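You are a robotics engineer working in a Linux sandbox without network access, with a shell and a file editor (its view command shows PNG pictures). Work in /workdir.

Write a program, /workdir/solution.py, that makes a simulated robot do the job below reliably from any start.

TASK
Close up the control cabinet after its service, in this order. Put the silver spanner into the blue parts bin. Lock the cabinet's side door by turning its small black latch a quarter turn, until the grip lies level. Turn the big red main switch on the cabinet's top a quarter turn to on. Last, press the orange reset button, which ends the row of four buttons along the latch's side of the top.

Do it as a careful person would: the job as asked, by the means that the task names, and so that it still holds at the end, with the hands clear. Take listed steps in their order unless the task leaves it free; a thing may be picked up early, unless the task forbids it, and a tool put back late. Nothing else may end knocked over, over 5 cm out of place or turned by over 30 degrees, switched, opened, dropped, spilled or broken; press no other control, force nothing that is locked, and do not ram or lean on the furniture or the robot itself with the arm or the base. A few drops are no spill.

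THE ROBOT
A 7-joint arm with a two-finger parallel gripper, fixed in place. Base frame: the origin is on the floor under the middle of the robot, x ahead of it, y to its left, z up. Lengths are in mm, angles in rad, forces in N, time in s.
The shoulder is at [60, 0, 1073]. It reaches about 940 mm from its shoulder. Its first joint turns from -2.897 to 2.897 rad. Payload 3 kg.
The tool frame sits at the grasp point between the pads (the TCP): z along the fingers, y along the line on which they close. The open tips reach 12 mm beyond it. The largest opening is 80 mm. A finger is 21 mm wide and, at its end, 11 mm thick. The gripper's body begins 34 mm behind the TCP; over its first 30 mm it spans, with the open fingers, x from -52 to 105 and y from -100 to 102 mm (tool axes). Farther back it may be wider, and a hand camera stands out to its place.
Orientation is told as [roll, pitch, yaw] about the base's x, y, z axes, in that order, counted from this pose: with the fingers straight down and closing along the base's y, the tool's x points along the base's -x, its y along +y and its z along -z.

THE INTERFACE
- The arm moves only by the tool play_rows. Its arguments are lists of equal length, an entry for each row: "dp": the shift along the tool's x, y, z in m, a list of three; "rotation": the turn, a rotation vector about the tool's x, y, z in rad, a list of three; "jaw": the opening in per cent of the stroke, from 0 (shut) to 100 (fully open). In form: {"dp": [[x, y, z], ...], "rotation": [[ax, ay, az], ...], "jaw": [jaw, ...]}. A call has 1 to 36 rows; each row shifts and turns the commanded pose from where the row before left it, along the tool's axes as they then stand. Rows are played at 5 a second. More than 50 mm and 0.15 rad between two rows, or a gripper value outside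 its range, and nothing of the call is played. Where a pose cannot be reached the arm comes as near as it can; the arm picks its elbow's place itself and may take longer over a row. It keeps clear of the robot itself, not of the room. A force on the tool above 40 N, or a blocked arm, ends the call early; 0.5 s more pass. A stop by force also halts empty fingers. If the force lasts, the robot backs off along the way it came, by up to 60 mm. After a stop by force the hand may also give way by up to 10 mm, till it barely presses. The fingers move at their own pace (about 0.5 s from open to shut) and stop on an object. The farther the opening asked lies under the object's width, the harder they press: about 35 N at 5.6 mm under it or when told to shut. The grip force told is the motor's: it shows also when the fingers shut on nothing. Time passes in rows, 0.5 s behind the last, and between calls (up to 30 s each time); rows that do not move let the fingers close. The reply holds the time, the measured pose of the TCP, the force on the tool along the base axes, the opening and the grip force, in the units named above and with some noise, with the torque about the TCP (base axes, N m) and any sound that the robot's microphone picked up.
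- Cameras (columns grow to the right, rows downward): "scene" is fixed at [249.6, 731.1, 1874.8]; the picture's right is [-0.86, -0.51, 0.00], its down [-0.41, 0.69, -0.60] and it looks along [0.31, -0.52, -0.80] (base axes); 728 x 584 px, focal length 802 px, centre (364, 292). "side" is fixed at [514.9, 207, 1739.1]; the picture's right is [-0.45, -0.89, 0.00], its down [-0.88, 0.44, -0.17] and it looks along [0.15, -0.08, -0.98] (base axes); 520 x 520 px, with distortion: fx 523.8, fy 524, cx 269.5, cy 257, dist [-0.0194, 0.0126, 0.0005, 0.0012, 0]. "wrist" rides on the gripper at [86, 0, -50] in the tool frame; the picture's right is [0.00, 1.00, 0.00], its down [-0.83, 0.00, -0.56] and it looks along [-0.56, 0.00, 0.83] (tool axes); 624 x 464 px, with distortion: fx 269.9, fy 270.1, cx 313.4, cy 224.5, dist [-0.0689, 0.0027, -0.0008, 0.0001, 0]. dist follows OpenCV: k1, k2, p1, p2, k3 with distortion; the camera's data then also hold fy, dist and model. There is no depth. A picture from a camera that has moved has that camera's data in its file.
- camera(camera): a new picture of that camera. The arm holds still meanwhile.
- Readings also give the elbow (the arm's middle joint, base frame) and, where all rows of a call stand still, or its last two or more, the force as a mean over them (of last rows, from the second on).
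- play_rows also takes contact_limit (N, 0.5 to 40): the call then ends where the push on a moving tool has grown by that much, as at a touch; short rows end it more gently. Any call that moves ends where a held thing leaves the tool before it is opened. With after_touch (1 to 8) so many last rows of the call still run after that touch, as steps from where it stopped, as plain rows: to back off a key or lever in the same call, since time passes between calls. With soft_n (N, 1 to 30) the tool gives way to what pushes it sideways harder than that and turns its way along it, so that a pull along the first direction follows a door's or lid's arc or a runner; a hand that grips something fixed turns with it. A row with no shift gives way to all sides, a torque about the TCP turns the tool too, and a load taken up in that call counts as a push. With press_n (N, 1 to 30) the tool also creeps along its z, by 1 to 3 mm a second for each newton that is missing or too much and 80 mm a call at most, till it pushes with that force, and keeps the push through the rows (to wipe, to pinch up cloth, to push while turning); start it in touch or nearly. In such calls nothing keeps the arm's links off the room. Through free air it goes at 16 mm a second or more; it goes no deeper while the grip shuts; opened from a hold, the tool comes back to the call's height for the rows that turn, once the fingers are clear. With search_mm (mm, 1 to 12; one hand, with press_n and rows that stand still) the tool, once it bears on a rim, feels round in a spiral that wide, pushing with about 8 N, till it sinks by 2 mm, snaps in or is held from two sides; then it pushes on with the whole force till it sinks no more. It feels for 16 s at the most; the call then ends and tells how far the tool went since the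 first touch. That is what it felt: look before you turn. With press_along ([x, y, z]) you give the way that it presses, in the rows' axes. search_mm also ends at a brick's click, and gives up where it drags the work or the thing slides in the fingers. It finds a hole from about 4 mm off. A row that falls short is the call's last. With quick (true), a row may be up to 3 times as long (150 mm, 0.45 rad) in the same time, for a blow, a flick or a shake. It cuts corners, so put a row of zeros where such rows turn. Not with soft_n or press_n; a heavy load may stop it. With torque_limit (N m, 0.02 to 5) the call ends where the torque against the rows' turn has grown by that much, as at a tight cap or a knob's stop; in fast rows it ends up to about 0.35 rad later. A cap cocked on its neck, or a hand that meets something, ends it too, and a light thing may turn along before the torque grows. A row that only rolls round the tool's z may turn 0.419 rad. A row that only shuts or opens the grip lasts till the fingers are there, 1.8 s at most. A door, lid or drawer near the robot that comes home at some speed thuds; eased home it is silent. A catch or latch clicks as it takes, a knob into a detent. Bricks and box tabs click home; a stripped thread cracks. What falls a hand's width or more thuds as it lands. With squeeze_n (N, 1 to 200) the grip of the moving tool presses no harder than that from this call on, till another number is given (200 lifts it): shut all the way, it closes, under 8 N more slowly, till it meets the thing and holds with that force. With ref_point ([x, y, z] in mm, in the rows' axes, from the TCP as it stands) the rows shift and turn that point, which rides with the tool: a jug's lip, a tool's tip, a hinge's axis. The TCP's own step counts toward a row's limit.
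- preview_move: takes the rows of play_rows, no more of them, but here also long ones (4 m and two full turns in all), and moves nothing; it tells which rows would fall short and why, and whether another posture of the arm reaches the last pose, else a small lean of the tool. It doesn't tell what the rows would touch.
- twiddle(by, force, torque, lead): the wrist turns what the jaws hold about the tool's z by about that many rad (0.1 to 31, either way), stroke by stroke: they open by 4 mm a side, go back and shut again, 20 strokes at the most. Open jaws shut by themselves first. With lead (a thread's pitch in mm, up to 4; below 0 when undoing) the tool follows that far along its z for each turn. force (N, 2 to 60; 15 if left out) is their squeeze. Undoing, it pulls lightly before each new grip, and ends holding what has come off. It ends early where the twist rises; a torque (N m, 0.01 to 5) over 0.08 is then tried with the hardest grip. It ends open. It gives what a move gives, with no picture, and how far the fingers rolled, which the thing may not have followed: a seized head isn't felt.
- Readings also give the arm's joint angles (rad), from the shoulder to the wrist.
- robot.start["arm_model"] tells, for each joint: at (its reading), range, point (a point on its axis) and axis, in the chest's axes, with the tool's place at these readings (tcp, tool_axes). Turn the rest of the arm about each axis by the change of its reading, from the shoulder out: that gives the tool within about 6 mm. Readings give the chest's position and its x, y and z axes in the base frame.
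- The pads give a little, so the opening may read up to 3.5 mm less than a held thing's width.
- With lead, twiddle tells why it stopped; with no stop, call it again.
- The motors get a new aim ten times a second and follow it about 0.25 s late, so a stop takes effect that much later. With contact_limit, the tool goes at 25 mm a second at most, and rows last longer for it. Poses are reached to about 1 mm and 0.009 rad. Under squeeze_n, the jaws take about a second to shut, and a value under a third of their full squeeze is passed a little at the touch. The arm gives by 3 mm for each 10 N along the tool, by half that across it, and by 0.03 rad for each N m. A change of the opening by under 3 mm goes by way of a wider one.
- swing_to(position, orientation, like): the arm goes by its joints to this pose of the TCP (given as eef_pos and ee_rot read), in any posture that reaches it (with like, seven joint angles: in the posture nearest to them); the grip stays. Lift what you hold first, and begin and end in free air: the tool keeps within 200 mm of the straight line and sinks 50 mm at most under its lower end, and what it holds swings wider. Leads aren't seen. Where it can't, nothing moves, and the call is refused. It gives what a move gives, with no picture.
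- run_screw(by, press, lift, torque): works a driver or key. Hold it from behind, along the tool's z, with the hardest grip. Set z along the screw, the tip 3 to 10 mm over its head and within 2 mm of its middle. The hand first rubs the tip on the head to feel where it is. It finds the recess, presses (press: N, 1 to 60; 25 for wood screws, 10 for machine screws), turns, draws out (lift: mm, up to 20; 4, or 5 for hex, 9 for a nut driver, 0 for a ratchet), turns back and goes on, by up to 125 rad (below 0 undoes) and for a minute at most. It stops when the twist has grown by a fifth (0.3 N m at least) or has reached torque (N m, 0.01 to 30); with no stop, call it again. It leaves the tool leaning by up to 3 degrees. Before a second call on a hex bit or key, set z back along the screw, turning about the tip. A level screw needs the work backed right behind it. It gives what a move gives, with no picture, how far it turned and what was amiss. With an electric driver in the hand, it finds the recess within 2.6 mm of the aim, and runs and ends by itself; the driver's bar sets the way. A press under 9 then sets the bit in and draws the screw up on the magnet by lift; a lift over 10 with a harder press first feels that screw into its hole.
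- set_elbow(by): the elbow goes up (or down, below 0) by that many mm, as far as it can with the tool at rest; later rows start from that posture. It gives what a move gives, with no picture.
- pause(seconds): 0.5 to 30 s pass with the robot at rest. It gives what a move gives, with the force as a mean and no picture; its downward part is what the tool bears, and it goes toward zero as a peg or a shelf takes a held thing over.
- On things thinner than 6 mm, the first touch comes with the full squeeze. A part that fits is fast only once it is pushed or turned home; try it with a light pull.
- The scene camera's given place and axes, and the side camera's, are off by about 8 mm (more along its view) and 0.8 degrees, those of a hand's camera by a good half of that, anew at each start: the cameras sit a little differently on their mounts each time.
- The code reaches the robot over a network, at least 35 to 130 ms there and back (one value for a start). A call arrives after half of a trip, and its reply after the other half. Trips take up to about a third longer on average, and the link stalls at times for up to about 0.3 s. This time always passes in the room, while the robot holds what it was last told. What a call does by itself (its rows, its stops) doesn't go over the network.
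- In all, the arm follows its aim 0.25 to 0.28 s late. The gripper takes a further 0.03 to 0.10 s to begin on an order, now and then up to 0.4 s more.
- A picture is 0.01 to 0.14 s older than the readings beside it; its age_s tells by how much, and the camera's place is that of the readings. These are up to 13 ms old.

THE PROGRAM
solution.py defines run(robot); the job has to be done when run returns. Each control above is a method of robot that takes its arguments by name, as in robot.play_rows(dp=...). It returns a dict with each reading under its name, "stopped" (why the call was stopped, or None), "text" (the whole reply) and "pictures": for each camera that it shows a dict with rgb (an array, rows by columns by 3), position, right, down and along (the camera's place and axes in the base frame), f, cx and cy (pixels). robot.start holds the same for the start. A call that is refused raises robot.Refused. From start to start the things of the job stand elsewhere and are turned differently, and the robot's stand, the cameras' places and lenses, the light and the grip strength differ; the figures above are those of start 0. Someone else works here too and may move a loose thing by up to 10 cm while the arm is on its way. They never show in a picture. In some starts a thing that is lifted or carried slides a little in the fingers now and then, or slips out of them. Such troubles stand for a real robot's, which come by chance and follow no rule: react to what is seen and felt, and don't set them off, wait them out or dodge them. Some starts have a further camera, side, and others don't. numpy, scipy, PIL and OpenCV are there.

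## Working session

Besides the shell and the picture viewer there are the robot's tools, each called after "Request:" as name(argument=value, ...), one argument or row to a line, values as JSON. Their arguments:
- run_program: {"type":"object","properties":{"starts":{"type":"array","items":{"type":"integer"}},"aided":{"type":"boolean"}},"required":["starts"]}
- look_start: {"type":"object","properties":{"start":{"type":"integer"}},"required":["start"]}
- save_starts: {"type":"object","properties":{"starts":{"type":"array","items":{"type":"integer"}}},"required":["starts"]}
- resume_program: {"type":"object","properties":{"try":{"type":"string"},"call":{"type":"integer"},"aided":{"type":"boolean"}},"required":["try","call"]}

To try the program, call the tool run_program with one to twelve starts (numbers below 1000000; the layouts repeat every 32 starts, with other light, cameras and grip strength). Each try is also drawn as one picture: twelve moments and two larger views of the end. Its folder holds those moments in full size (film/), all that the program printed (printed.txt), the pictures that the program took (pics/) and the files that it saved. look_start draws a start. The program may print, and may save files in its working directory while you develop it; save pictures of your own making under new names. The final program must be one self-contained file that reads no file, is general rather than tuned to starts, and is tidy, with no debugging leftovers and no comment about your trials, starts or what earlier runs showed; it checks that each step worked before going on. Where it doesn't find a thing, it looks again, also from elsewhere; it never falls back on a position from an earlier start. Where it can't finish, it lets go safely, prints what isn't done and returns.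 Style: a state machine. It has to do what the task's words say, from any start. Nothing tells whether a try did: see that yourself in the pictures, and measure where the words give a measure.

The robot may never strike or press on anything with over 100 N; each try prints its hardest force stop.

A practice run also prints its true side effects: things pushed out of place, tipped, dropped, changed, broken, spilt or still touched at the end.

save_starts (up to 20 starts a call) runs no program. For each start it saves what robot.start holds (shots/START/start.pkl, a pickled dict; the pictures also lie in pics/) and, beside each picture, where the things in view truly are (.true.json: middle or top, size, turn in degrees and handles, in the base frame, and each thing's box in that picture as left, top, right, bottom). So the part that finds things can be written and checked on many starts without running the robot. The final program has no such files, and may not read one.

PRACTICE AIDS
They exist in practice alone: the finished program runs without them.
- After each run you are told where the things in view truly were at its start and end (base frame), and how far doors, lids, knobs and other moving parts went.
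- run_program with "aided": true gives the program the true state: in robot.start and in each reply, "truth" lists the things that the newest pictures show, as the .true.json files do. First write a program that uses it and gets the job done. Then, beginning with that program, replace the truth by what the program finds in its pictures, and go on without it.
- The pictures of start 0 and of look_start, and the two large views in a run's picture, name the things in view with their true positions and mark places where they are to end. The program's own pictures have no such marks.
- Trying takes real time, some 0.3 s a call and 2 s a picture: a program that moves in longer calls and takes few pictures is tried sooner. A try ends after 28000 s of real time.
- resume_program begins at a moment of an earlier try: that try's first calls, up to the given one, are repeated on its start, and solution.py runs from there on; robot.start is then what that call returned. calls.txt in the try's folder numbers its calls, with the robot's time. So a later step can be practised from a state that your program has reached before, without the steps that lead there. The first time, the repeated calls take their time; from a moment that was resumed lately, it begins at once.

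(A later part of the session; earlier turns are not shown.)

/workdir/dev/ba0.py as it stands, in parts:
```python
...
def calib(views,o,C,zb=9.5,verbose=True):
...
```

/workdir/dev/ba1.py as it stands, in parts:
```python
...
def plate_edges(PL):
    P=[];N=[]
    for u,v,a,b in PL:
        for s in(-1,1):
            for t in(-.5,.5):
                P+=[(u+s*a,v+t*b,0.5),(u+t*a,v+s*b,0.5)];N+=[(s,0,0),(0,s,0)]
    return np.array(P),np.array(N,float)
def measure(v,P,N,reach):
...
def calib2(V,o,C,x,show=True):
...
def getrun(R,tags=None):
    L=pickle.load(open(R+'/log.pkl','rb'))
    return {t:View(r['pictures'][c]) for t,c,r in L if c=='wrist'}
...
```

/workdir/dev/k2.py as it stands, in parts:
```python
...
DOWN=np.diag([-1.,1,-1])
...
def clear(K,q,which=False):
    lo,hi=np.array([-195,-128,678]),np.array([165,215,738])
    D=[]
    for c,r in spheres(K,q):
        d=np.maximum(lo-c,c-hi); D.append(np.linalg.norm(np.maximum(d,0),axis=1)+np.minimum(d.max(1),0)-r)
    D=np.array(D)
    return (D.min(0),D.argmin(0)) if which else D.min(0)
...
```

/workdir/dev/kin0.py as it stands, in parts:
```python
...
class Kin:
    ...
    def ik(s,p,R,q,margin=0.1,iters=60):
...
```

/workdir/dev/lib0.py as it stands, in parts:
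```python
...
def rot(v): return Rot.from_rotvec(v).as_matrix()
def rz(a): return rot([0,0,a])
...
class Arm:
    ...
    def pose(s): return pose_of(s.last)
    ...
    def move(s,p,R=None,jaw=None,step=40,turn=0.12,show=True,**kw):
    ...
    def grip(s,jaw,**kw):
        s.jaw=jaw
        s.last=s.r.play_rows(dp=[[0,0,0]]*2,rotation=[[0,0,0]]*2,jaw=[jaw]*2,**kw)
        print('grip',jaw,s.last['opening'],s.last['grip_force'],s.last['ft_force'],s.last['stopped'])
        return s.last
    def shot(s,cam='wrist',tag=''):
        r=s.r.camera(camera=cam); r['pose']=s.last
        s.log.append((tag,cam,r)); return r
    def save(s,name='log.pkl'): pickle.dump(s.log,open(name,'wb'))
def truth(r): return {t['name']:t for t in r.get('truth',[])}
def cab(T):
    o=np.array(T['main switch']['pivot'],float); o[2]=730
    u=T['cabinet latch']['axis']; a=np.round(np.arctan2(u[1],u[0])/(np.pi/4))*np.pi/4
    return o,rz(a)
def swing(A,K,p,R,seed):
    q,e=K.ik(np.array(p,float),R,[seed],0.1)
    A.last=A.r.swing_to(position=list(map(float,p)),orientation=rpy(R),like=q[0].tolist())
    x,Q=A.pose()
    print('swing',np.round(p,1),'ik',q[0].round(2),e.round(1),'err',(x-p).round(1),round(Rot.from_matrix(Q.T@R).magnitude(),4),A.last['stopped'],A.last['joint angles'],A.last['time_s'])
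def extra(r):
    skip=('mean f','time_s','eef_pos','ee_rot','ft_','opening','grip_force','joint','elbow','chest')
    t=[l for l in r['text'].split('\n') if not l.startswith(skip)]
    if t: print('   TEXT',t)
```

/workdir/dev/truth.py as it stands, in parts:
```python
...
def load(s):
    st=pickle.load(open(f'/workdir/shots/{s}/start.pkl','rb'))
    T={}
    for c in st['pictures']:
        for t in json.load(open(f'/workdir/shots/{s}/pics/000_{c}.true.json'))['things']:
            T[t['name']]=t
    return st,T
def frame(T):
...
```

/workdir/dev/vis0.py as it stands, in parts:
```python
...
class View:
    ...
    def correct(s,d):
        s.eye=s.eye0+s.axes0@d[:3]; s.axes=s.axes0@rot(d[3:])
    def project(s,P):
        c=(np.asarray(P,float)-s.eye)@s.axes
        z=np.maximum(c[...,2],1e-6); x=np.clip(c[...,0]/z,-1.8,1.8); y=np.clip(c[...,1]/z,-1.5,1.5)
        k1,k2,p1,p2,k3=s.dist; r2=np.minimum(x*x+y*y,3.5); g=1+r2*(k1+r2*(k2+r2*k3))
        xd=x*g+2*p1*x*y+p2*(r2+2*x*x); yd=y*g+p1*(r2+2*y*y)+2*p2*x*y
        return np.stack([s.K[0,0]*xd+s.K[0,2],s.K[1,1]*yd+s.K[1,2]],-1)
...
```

View /workdir/dev/v.jpg

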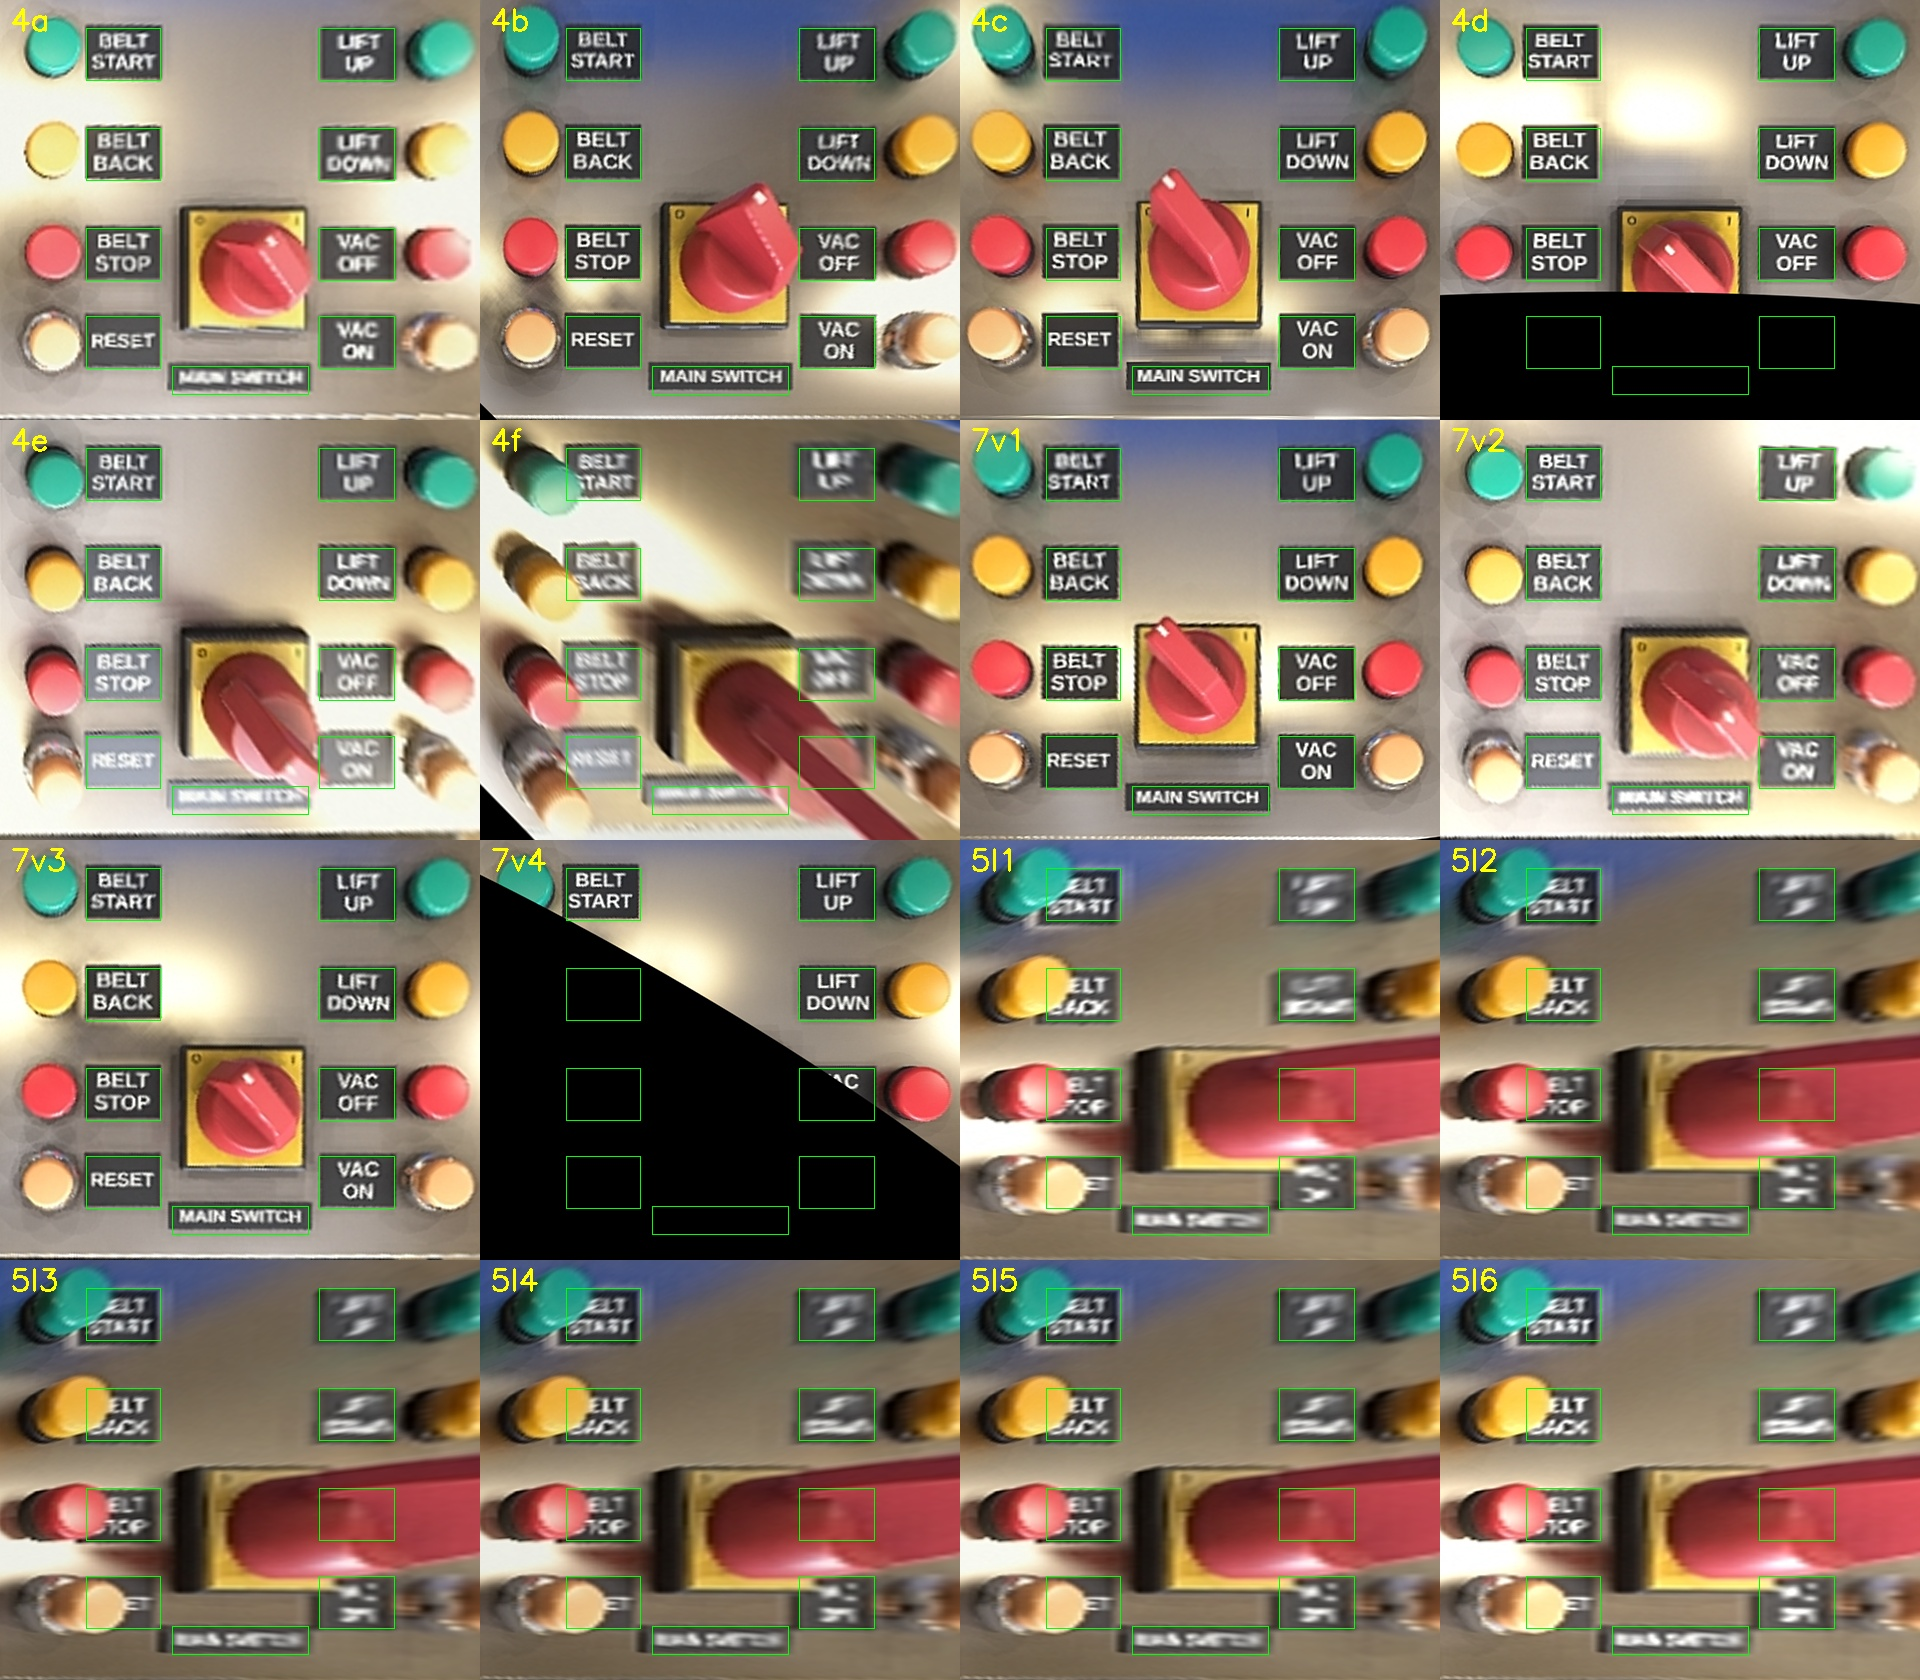

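```bash
cd /workdir; cat > dev/ba2.py <<'E'
import sys,pickle; sys.path.insert(0,'/workdir/dev')
from ba1 import *; from mont import mont
o=np.array([617,264,730.]);C=np.eye(3)
A=getrun('runs/004_start9');B=getrun('runs/007_start9');D=getrun('runs/005_start9');E=getrun('runs/008_start9')
allv={**{'4'+k:v for k,v in A.items()},**{'7'+k:v for k,v in B.items()},**{'5'+k:v for k,v in D.items()},**{'8'+k:v for k,v in E.items()}}
keys='4a 4b 4c 4d 4e 4f 7v1 7v2 7v3 7v4 5s1 5s3 5s4 5r1 5r2 5l1 8l1'.split()
V=[allv[k] for k in keys]
x=np.concatenate([pickle.load(open('dev/x9.pkl','rb'))[:6],[0,0,0,0],[58,19,13.3,-36,8,58,108,-53.5,35,6,.5],[0,0,0]])
K0=V[0].K.copy()
def place(x):
    for v in V:
        v.correct(x[:6]*[1,1,1,1e-3,1e-3,1e-3]); v.K=K0.copy(); v.K[0,0]+=x[21];v.K[1,1]+=x[21];v.K[0,2]+=x[22];v.K[1,2]+=x[23]
    m=x[10:]
    P,N=plate_edges([(s*m[0],w,m[1],m[2]) for s in(-1,1) for w in m[3:7]]+[(0,m[7],m[8],m[9])]); P[:,2]=m[10]
    Cc=rz(x[9]*1e-3); return o+x[6:9]+P@Cc.T,N@Cc.T
for wk in (100,.01):
  for reach in(4,3,2,1.5):
    Q,M=place(x); obs=[measure(v,Q,M,reach) for v in V]
    def f(x):
        Q,M=place(x)
        return np.concatenate([((v.project(Q)-p)*n).sum(1)[ok] for v,(ok,p,n) in zip(V,obs)]+[x[6:10]*[.01,100,100,.01],x[21:]*wk])
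    x=least_squares(f,x,loss='cauchy',f_scale=.3).x; r=f(x)[:-7]
  print(len(r),np.median(abs(r)),'\n',x)
  Q,M=place(x)
  for k,v,(ok,p,n) in zip(keys,V,obs):
    e=((p-v.project(Q))*n).sum(1)[ok]; s=least_squares(lambda t:e-n[ok]@t,[0,0],loss='cauchy',f_scale=.3)
    print(k,ok.sum(),np.median(abs(e)).round(2),s.x,np.median(abs(s.fun)).round(2))
E
python dev/ba2.py
```

```text
984 0.17603664173664146 
 [ -0.75   2.28   6.78  -9.51   2.96  -3.15  -0.07   0.     0.    -0.03  59.12  19.06  13.5  -35.89   8.24  58.32 108.44 -53.89  36.11   6.97  -0.37  -0.    -0.    -0.  ]
4a 71 0.18 [-0.19 -0.2 ] 0.12
4b 72 0.19 [-0.15 -0.23] 0.08
4c 72 0.11 [-0.17  0.04] 0.1
4d 48 0.21 [0.04 0.41] 0.11
4e 70 0.22 [0.09 0.09] 0.19
4f 56 0.24 [ 0.29 -0.02] 0.27
7v1 72 0.12 [0.03 0.13] 0.07
7v2 71 0.16 [ 0.   -0.22] 0.09
7v3 72 0.09 [-0.06  0.08] 0.1
7v4 25 0.07 [-0.02  0.02] 0.07
5s1 62 0.27 [-0.06 -0.34] 0.19
5s3 36 0.48 [0.67 0.17] 0.11
5s4 61 0.17 [0.01 0.21] 0.21
5r1 46 0.42 [0.07 0.83] 0.28
5r2 47 0.5 [-0.02  0.63] 0.17
5l1 50 0.21 [-0.02 -0.01] 0.2
8l1 53 0.19 [ 0.07 -0.08] 0.21
994 0.17791819796935027 
 [ -0.97   2.1    7.72  -4.6    0.34  -2.88  -0.13  -0.     0.    -0.24  59.11  19.08  13.52 -35.89   8.19  58.28 108.44 -53.93  36.12   6.99  -0.37  -0.9   -1.03  -1.55]
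4a 71 0.12 [ 0.01 -0.12] 0.12
4b 72 0.14 [-0.12 -0.16] 0.1
4c 72 0.15 [-0.19  0.06] 0.12
4d 48 0.14 [0.   0.27] 0.08
4e 70 0.23 [-0.    0.14] 0.2
4f 56 0.33 [0.25 0.04] 0.34
7v1 72 0.12 [0.08 0.09] 0.08
7v2 71 0.18 [ 0.09 -0.19] 0.09
7v3 72 0.11 [0.01 0.15] 0.08
7v4 25 0.14 [-0.03 -0.18] 0.09
5s1 62 0.37 [-0.03 -0.4 ] 0.17
5s3 42 0.49 [0.47 0.24] 0.31
5s4 61 0.15 [-0.01  0.13] 0.17
5r1 49 0.46 [-0.06  0.44] 0.29
5r2 48 0.28 [-0.17  0.49] 0.18
5l1 50 0.2 [ 0.07 -0.16] 0.19
8l1 53 0.21 [ 0.11 -0.2 ] 0.25
```

```bash
cd /workdir; sed -i 's/^PL=.*/PL=[(s*59.1,v,19.05,13.5) for s in(-1,1) for v in(-35.9,8.2,58.3,108.4)]+[(0,-53.9,36.1,7)]/; s/,0\.5),(u+t\*a,v+s\*b,0\.5)/,-.3),(u+t*a,v+s*b,-.3)/' dev/ba1.py; cat > dev/t.py <<'E'
import sys,pickle; sys.path.insert(0,'/workdir/dev')
from ba1 import *
o=np.array([617,264,730.]);C=np.eye(3)
A=getrun('runs/004_start9');B=getrun('runs/007_start9');D=getrun('runs/005_start9');E=getrun('runs/008_start9')
allv={**{'4'+k:v for k,v in A.items()},**{'7'+k:v for k,v in B.items()},**{'5'+k:v for k,v in D.items()},**{'8'+k:v for k,v in E.items()}}
for ks in ('7v1 7v2 7v3','7v1 7v2 7v3 7v4','4a 4b 4c 4d','4a 4c 4f','7v1 7v2 7v3 5s3','7v1 7v2 7v3 5l1','7v1 7v2 7v3 5s4 5l1','7v1 7v3 4f 5s4'):
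    V=[allv[k] for k in ks.split()]
    for v in V: v.correct(np.zeros(6))
    x=calib(V[:3],o,C,verbose=False); print(ks); x,e=calib2(V,o,C,x)
E
python dev/t.py
```

```text
7v1 7v2 7v3
215 [-0.45  2.08  7.09 -9.18  2.68 -5.4  -0.1   0.12 -0.63  2.01 -0.04] med 0.07
7v1 7v2 7v3 7v4
240 [ -0.12   1.86   6.92 -10.2    1.41  -4.35  -0.16   0.1   -0.45   0.47  -0.03] med 0.07
4a 4b 4c 4d
263 [-0.02  5.54  2.61 -7.61  2.   -3.37 -0.45  0.17  4.84 -0.1  -0.04] med 0.12
4a 4c 4f
199 [  0.48  -2.32  11.89 -12.54  -2.22   3.    -0.31  -0.33  -6.42  -7.72  -0.05] med 0.14
7v1 7v2 7v3 5s3
254 [ -1.24   1.79   6.85 -10.71   5.14  -6.45   0.11   0.13  -0.31   4.03  -0.02] med 0.09
7v1 7v2 7v3 5l1
265 [-0.6   2.18  6.78 -9.49  3.04 -5.81 -0.    0.12 -0.26  2.53 -0.03] med 0.08
7v1 7v2 7v3 5s4 5l1
325 [ -0.83   1.77   6.95 -10.75   3.66  -5.68   0.02   0.12  -0.24   2.6   -0.01] med 0.1
7v1 7v3 4f 5s4
261 [ -0.61   1.92   6.52 -11.19   2.38  -4.71   0.12   0.13   0.36   1.29  -0.01] med 0.13
```

```bash
cd /workdir; cat > dev/k4.py <<'E'
import sys; sys.path.insert(0,'/workdir/dev')
from k2 import *
def route(lam,back=30):
    R=rz(-lam)@rot([0,-np.pi/2,0])@DOWN@rz(np.pi); g=np.array([-173,-26,-130.]); pre=g-R[:,2]*back
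    side=pre+[0,70,0]; top=side+[0,0,300]; R2=R@rz(np.pi/2)
    return [(top,R),(side,R),(pre,R),(g,R),(g,R2),(pre,R2),(side,R2),(top,R2)]
seen=set()
for s in range(32):
    st,T=load(s); o,a,_=frame(T); C=rz(a); o=np.append(o,730)
    key=tuple((o/10).round())
    if key in seen: continue
    seen.add(key); K=Kin(st); print(s,np.degrees(a).round(),o)
    for lam in(0,8,16,24):
        W=[(o+C@p,C@R) for p,R in route(np.radians(lam))]
        w=W[3][0]-207*W[3][1][:,2]
        q,e=K.ik(*W[3],[[np.arctan2(w[1],w[0]-60),.9,0,2.3,-2,1.5,.1]],.05); qg=q[0].copy()
        for k in (2,1,0): q,e=K.ik(*W[k],q,.05)
        q0=q[0].copy(); out=[];E=0;lim=9
        for (p0,R0),(p1,R1) in zip(W,W[1:]):
            c=[]
            for t in np.linspace(0,1,9)[1:]:
                q,e=K.ik(p0+(p1-p0)*t,R0@rot(Rot.from_matrix(R0.T@R1).as_rotvec()*t),q,.05,8); c.append(clear(K,q)[0]);E=max(E,e[0]); lim=min(lim,(q-K.lim[:,0]).min(),(K.lim[:,1]-q).min())
            out.append(min(c))
        print('   ',lam,np.round(out),'E',round(E,1),'lim',round(lim,2),q0,qg)
E
python dev/k4.py
```

```text
0 -45.0 [623.  33. 730.]
    0 [108.  54.  55.  69.  54.  60. 108.] E 0.0 lim 0.36 [ 0.73  0.5   0.14  2.29 -1.53  1.66 -0.36] [ 0.74  1.31  0.05  1.86 -1.6   1.62  0.03]
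    8 [128.  78.  78.  85.  78.  84. 131.] E 0.0 lim 0.33 [ 0.72  0.56  0.16  2.18 -1.42  1.73 -0.39] [ 0.72  1.33  0.06  1.78 -1.48  1.64 -0.03]
    16 [149. 105. 105. 106. 104. 110. 154.] E 0.0 lim 0.28 [ 0.71  0.62  0.17  2.06 -1.31  1.8  -0.43] [ 0.71  1.35  0.07  1.7  -1.36  1.66 -0.08]
    24 [168. 131. 129. 126. 126. 135. 177.] E 0.0 lim 0.22 [ 0.7   0.68  0.17  1.94 -1.21  1.88 -0.45] [ 0.69  1.38  0.08  1.6  -1.25  1.7  -0.13]
1 0.0 [667. 214. 730.]
    0 [24. 40. 44. 70. 40. 40. 24.] E 0.0 lim 0.3 [ 0.9   0.29  0.    2.68 -2.24  1.47 -0.13] [ 0.85  1.3  -0.07  2.1  -2.31  1.7   0.24]
    8 [33. 33. 38. 63. 33. 32. 32.] E 0.0 lim 0.4 [ 0.88  0.33  0.07  2.61 -2.05  1.49 -0.19] [ 0.85  1.3  -0.04  2.05 -2.16  1.65  0.19]
    16 [38. 31. 36. 59. 31. 29. 35.] E 0.0 lim 0.39 [ 0.87  0.37  0.12  2.53 -1.89  1.54 -0.24] [ 0.84  1.3  -0.02  1.99 -2.02  1.62  0.14]
    24 [54. 34. 37. 59. 33. 33. 52.] E 0.0 lim 0.38 [ 0.85  0.42  0.16  2.44 -1.74  1.59 -0.29] [ 0.83  1.3   0.01  1.93 -1.88  1.61  0.09]
2 -45.0 [ 623. -108.  730.]
    0 [98. 59. 61. 77. 57. 61. 96.] E 0.0 lim 0.33 [ 0.47  0.35  0.12  2.57 -1.77  1.57 -0.23] [ 0.47  1.3   0.01  2.06 -1.87  1.65  0.2 ]
    8 [112.  74.  76.  91.  73.  78. 112.] E 0.0 lim 0.37 [ 0.45  0.4   0.16  2.47 -1.63  1.62 -0.27] [ 0.46  1.3   0.03  1.99 -1.74  1.63  0.14]
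    16 [130.  92.  94. 106.  92.  97. 130.] E 0.0 lim 0.38 [ 0.44  0.46  0.19  2.37 -1.5   1.68 -0.31] [ 0.44  1.3   0.05  1.93 -1.62  1.62  0.09]
    24 [152. 113. 114. 124. 113. 117. 152.] E 0.0 lim 0.35 [ 0.42  0.51  0.21  2.27 -1.39  1.75 -0.34] [ 0.42  1.31  0.06  1.86 -1.5   1.63  0.03]
3 45.0 [320. 623. 730.]
    0 [48.  7. 10. 17. -4.  2. 39.] E 0.0 lim 0.35 [ 1.71  0.35 -0.    2.55 -2.2   1.43 -0.19] [ 1.66  1.3  -0.07  2.01 -2.28  1.63  0.17]
    8 [62. 22. 24. 32. 15. 20. 56.] E 0.0 lim 0.39 [ 1.7   0.39  0.06  2.48 -2.03  1.47 -0.25] [ 1.66  1.3  -0.04  1.95 -2.14  1.6   0.11]
    16 [80. 40. 42. 49. 36. 41. 76.] E 0.0 lim 0.37 [ 1.68  0.44  0.11  2.4  -1.87  1.52 -0.31] [ 1.66  1.31 -0.01  1.89 -1.99  1.58  0.06]
    24 [100.  61.  62.  69.  59.  64.  99.] E 0.0 lim 0.35 [ 1.67  0.49  0.14  2.3  -1.72  1.59 -0.36] [ 1.65  1.32  0.01  1.82 -1.86  1.58 -0.  ]
4 0.0 [417. 464. 730.]
    0 [141.  91.  91.  91.  91.  98. 143.] E 0.0 lim 0.31 [ 1.56  0.57  0.13  2.14 -1.51  1.67 -0.42] [ 1.57  1.34  0.05  1.74 -1.56  1.62 -0.06]
    8 [158. 116. 113. 113. 113. 122. 167.] E 0.0 lim 0.26 [ 1.55  0.64  0.14  2.02 -1.4   1.75 -0.46] [ 1.56  1.36  0.06  1.65 -1.44  1.65 -0.12]
    16 [176. 143. 136. 135. 136. 146. 186.] E 0.0 lim 0.19 [ 1.55  0.7   0.14  1.9  -1.3   1.83 -0.49] [ 1.54  1.4   0.07  1.55 -1.32  1.69 -0.17]
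    24 [195. 163. 157. 155. 156. 166. 204.] E 0.0 lim 0.1 [ 1.54  0.77  0.14  1.76 -1.2   1.92 -0.52] [ 1.53  1.44  0.07  1.44 -1.21  1.73 -0.22]
5 0.0 [367. 514. 730.]
    0 [162. 125. 125. 126. 125. 131. 173.] E 0.0 lim 0.22 [ 1.67  0.68  0.11  1.94 -1.44  1.72 -0.51] [ 1.67  1.39  0.05  1.57 -1.47  1.64 -0.18]
    8 [179. 147. 146. 144. 145. 149. 188.] E 0.0 lim 0.13 [ 1.67  0.75  0.12  1.81 -1.34  1.81 -0.55] [ 1.66  1.43  0.06  1.46 -1.35  1.69 -0.24]
    16 [194. 131. 129. 125. 125. 135. 201.] E 59.4 lim 0.05 [ 1.77  0.82 -0.02  1.67 -1.18  1.84 -0.6 ] [ 1.66  1.48  0.06  1.33 -1.23  1.74 -0.29]
    24 [213. 182. 178. 173. 174. 182. 217.] E 177.8 lim 0.05 [ 1.78  0.9  -0.06  1.52 -1.08  1.92 -0.65] [ 1.65  1.54  0.06  1.19 -1.12  1.81 -0.34]
8 0.0 [667. 314. 730.]
    0 [62. 40. 44. 70. 40. 40. 57.] E 0.0 lim 0.38 [ 1.01  0.41  0.03  2.44 -2.09  1.43 -0.25] [ 0.98  1.3  -0.05  1.93 -2.18  1.59  0.1 ]
    8 [74. 40. 43. 64. 37. 40. 70.] E 0.0 lim 0.37 [ 1.    0.45  0.08  2.36 -1.92  1.49 -0.32] [ 0.97  1.31 -0.02  1.87 -2.04  1.57  0.04]
    16 [93. 52. 54. 69. 50. 54. 93.] E 0.0 lim 0.35 [ 0.99  0.5   0.12  2.27 -1.78  1.55 -0.37] [ 0.97  1.32  0.    1.8  -1.89  1.57 -0.02]
    24 [113.  72.  73.  82.  71.  77. 115.] E 0.0 lim 0.31 [ 0.98  0.56  0.15  2.17 -1.64  1.62 -0.42] [ 0.96  1.34  0.02  1.72 -1.76  1.58 -0.08]
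9 0.0 [617. 264. 730.]
    0 [ -2. -10.  -6.  20. -10. -10.  -6.] E 0.0 lim 0.37 [ 1.04  0.31  0.06  2.64 -2.04  1.5  -0.17] [ 1.02  1.3  -0.03  2.09 -2.12  1.68  0.23]
    8 [ 14. -16. -12.  13. -16. -17.  10.] E 0.0 lim 0.37 [ 1.03  0.35  0.11  2.56 -1.87  1.54 -0.23] [ 1.01  1.3  -0.01  2.04 -1.99  1.64  0.18]
    16 [ 39.  -8.  -6.  12. -10.  -6.  37.] E 0.0 lim 0.39 [ 1.01  0.4   0.15  2.47 -1.72  1.59 -0.28] [ 1.    1.3   0.01  1.97 -1.85  1.62  0.12]
    24 [67. 14. 15. 23. 14. 20. 67.] E 0.0 lim 0.38 [ 1.    0.45  0.18  2.37 -1.59  1.65 -0.32] [ 0.99  1.3   0.03  1.91 -1.72  1.61  0.06]
10 -45.0 [ 623. -179.  730.]
    0 [102.  63.  65.  77.  57.  62.  97.] E 0.0 lim 0.32 [ 0.32  0.3   0.09  2.66 -1.94  1.53 -0.17] [ 0.31  1.3  -0.02  2.11 -2.04  1.68  0.25]
    8 [117.  78.  81.  92.  76.  80. 115.] E 0.0 lim 0.34 [ 0.31  0.35  0.14  2.58 -1.78  1.57 -0.22] [ 0.3   1.3   0.01  2.06 -1.9   1.65  0.2 ]
    16 [135.  97.  99. 109.  96. 101. 134.] E 0.0 lim 0.37 [ 0.29  0.4   0.18  2.49 -1.64  1.62 -0.27] [ 0.29  1.3   0.03  1.99 -1.78  1.63  0.14]
    24 [156. 118. 119. 128. 118. 122. 156.] E 0.0 lim 0.38 [ 0.27  0.45  0.2   2.39 -1.51  1.68 -0.31] [ 0.27  1.3   0.05  1.93 -1.65  1.62  0.08]
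12 0.0 [517. 364. 730.]
    0 [64.  8.  7.  6.  6. 14. 63.] E 0.0 lim 0.39 [ 1.33  0.41  0.12  2.45 -1.71  1.58 -0.28] [ 1.33  1.3   0.02  1.98 -1.81  1.62  0.12]
    8 [93. 36. 32. 31. 32. 43. 93.] E 0.0 lim 0.38 [ 1.31  0.46  0.15  2.36 -1.58  1.64 -0.33] [ 1.31  1.3   0.04  1.91 -1.68  1.62  0.07]
    16 [119.  65.  57.  57.  58.  72. 123.] E 0.0 lim 0.35 [ 1.29  0.52  0.18  2.25 -1.46  1.71 -0.37] [ 1.29  1.32  0.06  1.84 -1.55  1.63  0.01]
    24 [144.  95.  83.  83.  84. 102. 148.] E 0.0 lim 0.31 [ 1.28  0.58  0.19  2.14 -1.35  1.78 -0.4 ] [ 1.28  1.34  0.07  1.75 -1.43  1.64 -0.04]
14 -45.0 [658.  69. 730.]
    0 [141.  92.  93. 103.  92.  99. 143.] E 0.0 lim 0.3 [ 0.75  0.58  0.12  2.12 -1.54  1.66 -0.44] [ 0.75  1.34  0.05  1.72 -1.6   1.61 -0.08]
    8 [155. 115. 115. 120. 114. 120. 164.] E 0.0 lim 0.25 [ 0.74  0.65  0.13  2.01 -1.43  1.74 -0.48] [ 0.74  1.37  0.06  1.63 -1.47  1.64 -0.14]
    16 [171. 139. 139. 138. 137. 142. 181.] E 0.0 lim 0.18 [ 0.74  0.71  0.14  1.88 -1.33  1.82 -0.51] [ 0.73  1.4   0.06  1.53 -1.35  1.68 -0.19]
    24 [189. 159. 158. 155. 155. 160. 198.] E 0.0 lim 0.08 [ 0.73  0.79  0.13  1.74 -1.23  1.9  -0.54] [ 0.72  1.45  0.07  1.41 -1.24  1.73 -0.24]
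15 0.0 [567. 314. 730.]
    0 [ 21. -35. -35. -28. -40. -33.  17.] E 0.0 lim 0.35 [ 1.19  0.35  0.1   2.57 -1.86  1.54 -0.23] [ 1.18  1.3  -0.    2.05 -1.96  1.65  0.19]
    8 [ 49.  -7. -10. -11. -12.  -2.  48.] E 0.0 lim 0.38 [ 1.17  0.4   0.14  2.48 -1.71  1.59 -0.27] [ 1.17  1.3   0.02  1.99 -1.82  1.62  0.13]
    16 [79. 21. 14. 13. 14. 28. 79.] E 0.0 lim 0.38 [ 1.15  0.45  0.17  2.38 -1.58  1.65 -0.32] [ 1.15  1.3   0.04  1.92 -1.7   1.62  0.08]
    24 [106.  51.  39.  39.  40.  58. 110.] E 0.0 lim 0.36 [ 1.14  0.51  0.19  2.27 -1.46  1.71 -0.35] [ 1.14  1.32  0.05  1.85 -1.57  1.62  0.02]
17 -90.0 [ 314. -567.  730.]
    0 [80. 26. 27. 31. 15. 21. 70.] E 0.0 lim 0.37 [-0.56  0.31  0.05  2.66 -2.08  1.5  -0.17] [-0.59  1.3  -0.04  2.09 -2.16  1.68  0.23]
    8 [106.  51.  51.  50.  44.  51. 101.] E 0.0 lim 0.38 [-0.57  0.35  0.11  2.58 -1.91  1.53 -0.22] [-0.59  1.3  -0.01  2.04 -2.02  1.64  0.18]
    16 [135.  78.  77.  74.  73.  82. 133.] E 0.0 lim 0.39 [-0.59  0.39  0.15  2.49 -1.75  1.58 -0.27] [-0.6   1.3   0.01  1.98 -1.89  1.62  0.13]
    24 [165. 107. 100.  99. 100. 113. 164.] E 0.0 lim 0.38 [-0.6   0.45  0.18  2.39 -1.61  1.64 -0.31] [-0.61  1.3   0.03  1.91 -1.76  1.61  0.07]
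19 -45.0 [623. -37. 730.]
    0 [93. 53. 56. 73. 53. 57. 93.] E 0.0 lim 0.39 [ 0.61  0.42  0.14  2.44 -1.63  1.61 -0.29] [ 0.62  1.3   0.03  1.97 -1.73  1.62  0.12]
    8 [112.  68.  70.  86.  68.  72. 112.] E 0.0 lim 0.38 [ 0.59  0.47  0.17  2.34 -1.51  1.67 -0.33] [ 0.6   1.31  0.05  1.9  -1.6   1.62  0.07]
    16 [134.  87.  89. 100.  87.  93. 136.] E 0.0 lim 0.34 [ 0.58  0.53  0.18  2.23 -1.39  1.74 -0.36] [ 0.58  1.32  0.07  1.83 -1.48  1.63  0.01]
    24 [157. 113. 113. 118. 112. 118. 158.] E 0.0 lim 0.3 [ 0.56  0.59  0.19  2.12 -1.29  1.81 -0.39] [ 0.56  1.34  0.08  1.75 -1.36  1.65 -0.04]
25 -45.0 [588.  69. 730.]
    0 [ 99.  45.  45.  47.  45.  52. 102.] E 0.0 lim 0.35 [ 0.83  0.51  0.15  2.26 -1.43  1.7  -0.36] [ 0.85  1.32  0.07  1.85 -1.49  1.63  0.02]
    8 [125.  75.  71.  70.  70.  81. 127.] E 0.0 lim 0.32 [ 0.82  0.57  0.16  2.15 -1.32  1.78 -0.39] [ 0.83  1.33  0.08  1.77 -1.37  1.65 -0.03]
    16 [145. 103.  97.  94.  95. 107. 152.] E 0.0 lim 0.27 [ 0.8   0.63  0.17  2.03 -1.22  1.85 -0.42] [ 0.81  1.36  0.08  1.68 -1.26  1.68 -0.07]
    24 [165. 130. 120. 117. 118. 134. 175.] E 0.0 lim 0.2 [ 0.79  0.7   0.16  1.91 -1.13  1.93 -0.44] [ 0.79  1.38  0.09  1.59 -1.15  1.72 -0.12]
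27 45.0 [320. 694. 730.]
    0 [111.  70.  72.  81.  61.  66. 104.] E 0.0 lim 0.32 [ 1.69  0.46 -0.01  2.34 -2.22  1.36 -0.27] [ 1.63  1.32 -0.07  1.82 -2.31  1.52  0.05]
    8 [123.  84.  86.  94.  77.  83. 119.] E 0.0 lim 0.34 [ 1.68  0.5   0.04  2.27 -2.05  1.41 -0.34] [ 1.63  1.33 -0.04  1.76 -2.16  1.51 -0.02]
    16 [136. 101. 102. 110.  97. 102. 136.] E 0.0 lim 0.31 [ 1.67  0.55  0.09  2.18 -1.9   1.48 -0.41] [ 1.63  1.35 -0.01  1.69 -2.01  1.52 -0.08]
    24 [147. 118. 119. 125. 117. 121. 153.] E 0.0 lim 0.27 [ 1.67  0.61  0.12  2.08 -1.76  1.55 -0.46] [ 1.63  1.38  0.01  1.61 -1.87  1.53 -0.15]
28 -45.0 [ 694. -391.  730.]
    0 [169. 130. 133. 147. 121. 125. 159.] E 0.0 lim 0.05 [-0.09  0.38 -0.11  2.49 -2.53  1.33 -0.12] [-0.19  1.32 -0.13  1.91 -2.58  1.57  0.15]
    8 [184. 143. 145. 150. 130. 135. 172.] E 0.0 lim 0.17 [-0.11  0.41 -0.04  2.44 -2.34  1.35 -0.2 ] [-0.19  1.32 -0.09  1.87 -2.43  1.55  0.1 ]
    16 [201. 160. 162. 164. 150. 155. 192.] E 0.0 lim 0.36 [-0.13  0.44  0.02  2.38 -2.16  1.4  -0.27] [-0.19  1.32 -0.06  1.82 -2.28  1.53  0.04]
    24 [220. 181. 182. 184. 174. 179. 216.] E 0.0 lim 0.35 [-0.14  0.49  0.08  2.3  -1.99  1.45 -0.34] [-0.19  1.33 -0.03  1.76 -2.13  1.52 -0.02]
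31 0.0 [767. 214. 730.]
    0 [115. 128. 131. 155. 128. 128. 115.] E 0.0 lim 0.09 [ 0.76  0.4  -0.07  2.46 -2.42  1.34 -0.16] [ 0.68  1.31 -0.11  1.9  -2.49  1.56  0.13]
    8 [132. 130. 134. 157. 130. 130. 130.] E 0.0 lim 0.28 [ 0.75  0.43 -0.01  2.41 -2.24  1.37 -0.24] [ 0.68  1.32 -0.08  1.86 -2.34  1.54  0.07]
    16 [129. 128. 133. 155. 127. 125. 126.] E 0.0 lim 0.36 [ 0.73  0.47  0.05  2.33 -2.06  1.42 -0.31] [ 0.68  1.32 -0.04  1.8  -2.19  1.53  0.01]
    24 [134. 128. 132. 153. 127. 126. 132.] E 0.0 lim 0.33 [ 0.73  0.51  0.1   2.25 -1.91  1.49 -0.37] [ 0.68  1.34 -0.02  1.73 -2.04  1.52 -0.05]
```

```bash
cd /workdir; cat > dev/e5.py <<'E'
def run(robot):
    A=Arm(robot); K=Kin(robot.start)
    T=truth(robot.start); o,C=cab(T)
    lam=np.radians(24 if abs(o[1]-290)<40 else 0)
    R=C@rz(-lam)@rot([0,-np.pi/2,0])@DOWN@rz(np.pi); g=o+C@[-173,-26,-130.]; pre=g-R[:,2]*30
    side=pre+C@[0,70,0]; top=side+[0,0,330]; R2=R@rz(np.pi/2)
    w=top-207*R[:,2]
    def L(tag):
        t=truth(A.shot(tag=tag)); print('   latch',t.get('cabinet latch',{}).get('now'))
    swing(A,K,top,R,[np.arctan2(w[1],w[0]-60),.4,.1,2.4,-1.7,1.55,-.25])
    extra(A.move(side,R,jaw=45)); extra(A.move(pre,R)); extra(A.move(pre,R)); L('pre')
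    extra(A.move(g,R,contact_limit=5)); L('g')
    extra(A.grip(0,squeeze_n=15)); L('shut')
    for a in (15,30,45,60,75,85,90,95,100):
        r=A.move(A.pose()[0],R@rz(np.radians(a)),turn=.07,torque_limit=.8); extra(r); 
        if a in (45,85,90,100) or r['stopped']: L('t%d'%a)
        if r['stopped']: break
    extra(A.grip(45)); L('open')
    extra(A.move(pre,R2)); L('back')
    extra(A.move(side,R2)); extra(A.move(top,R2))
    A.save()
E
cat dev/lib0.py dev/kin0.py dev/e5.py > solution.py
```

```text
(no output)
```

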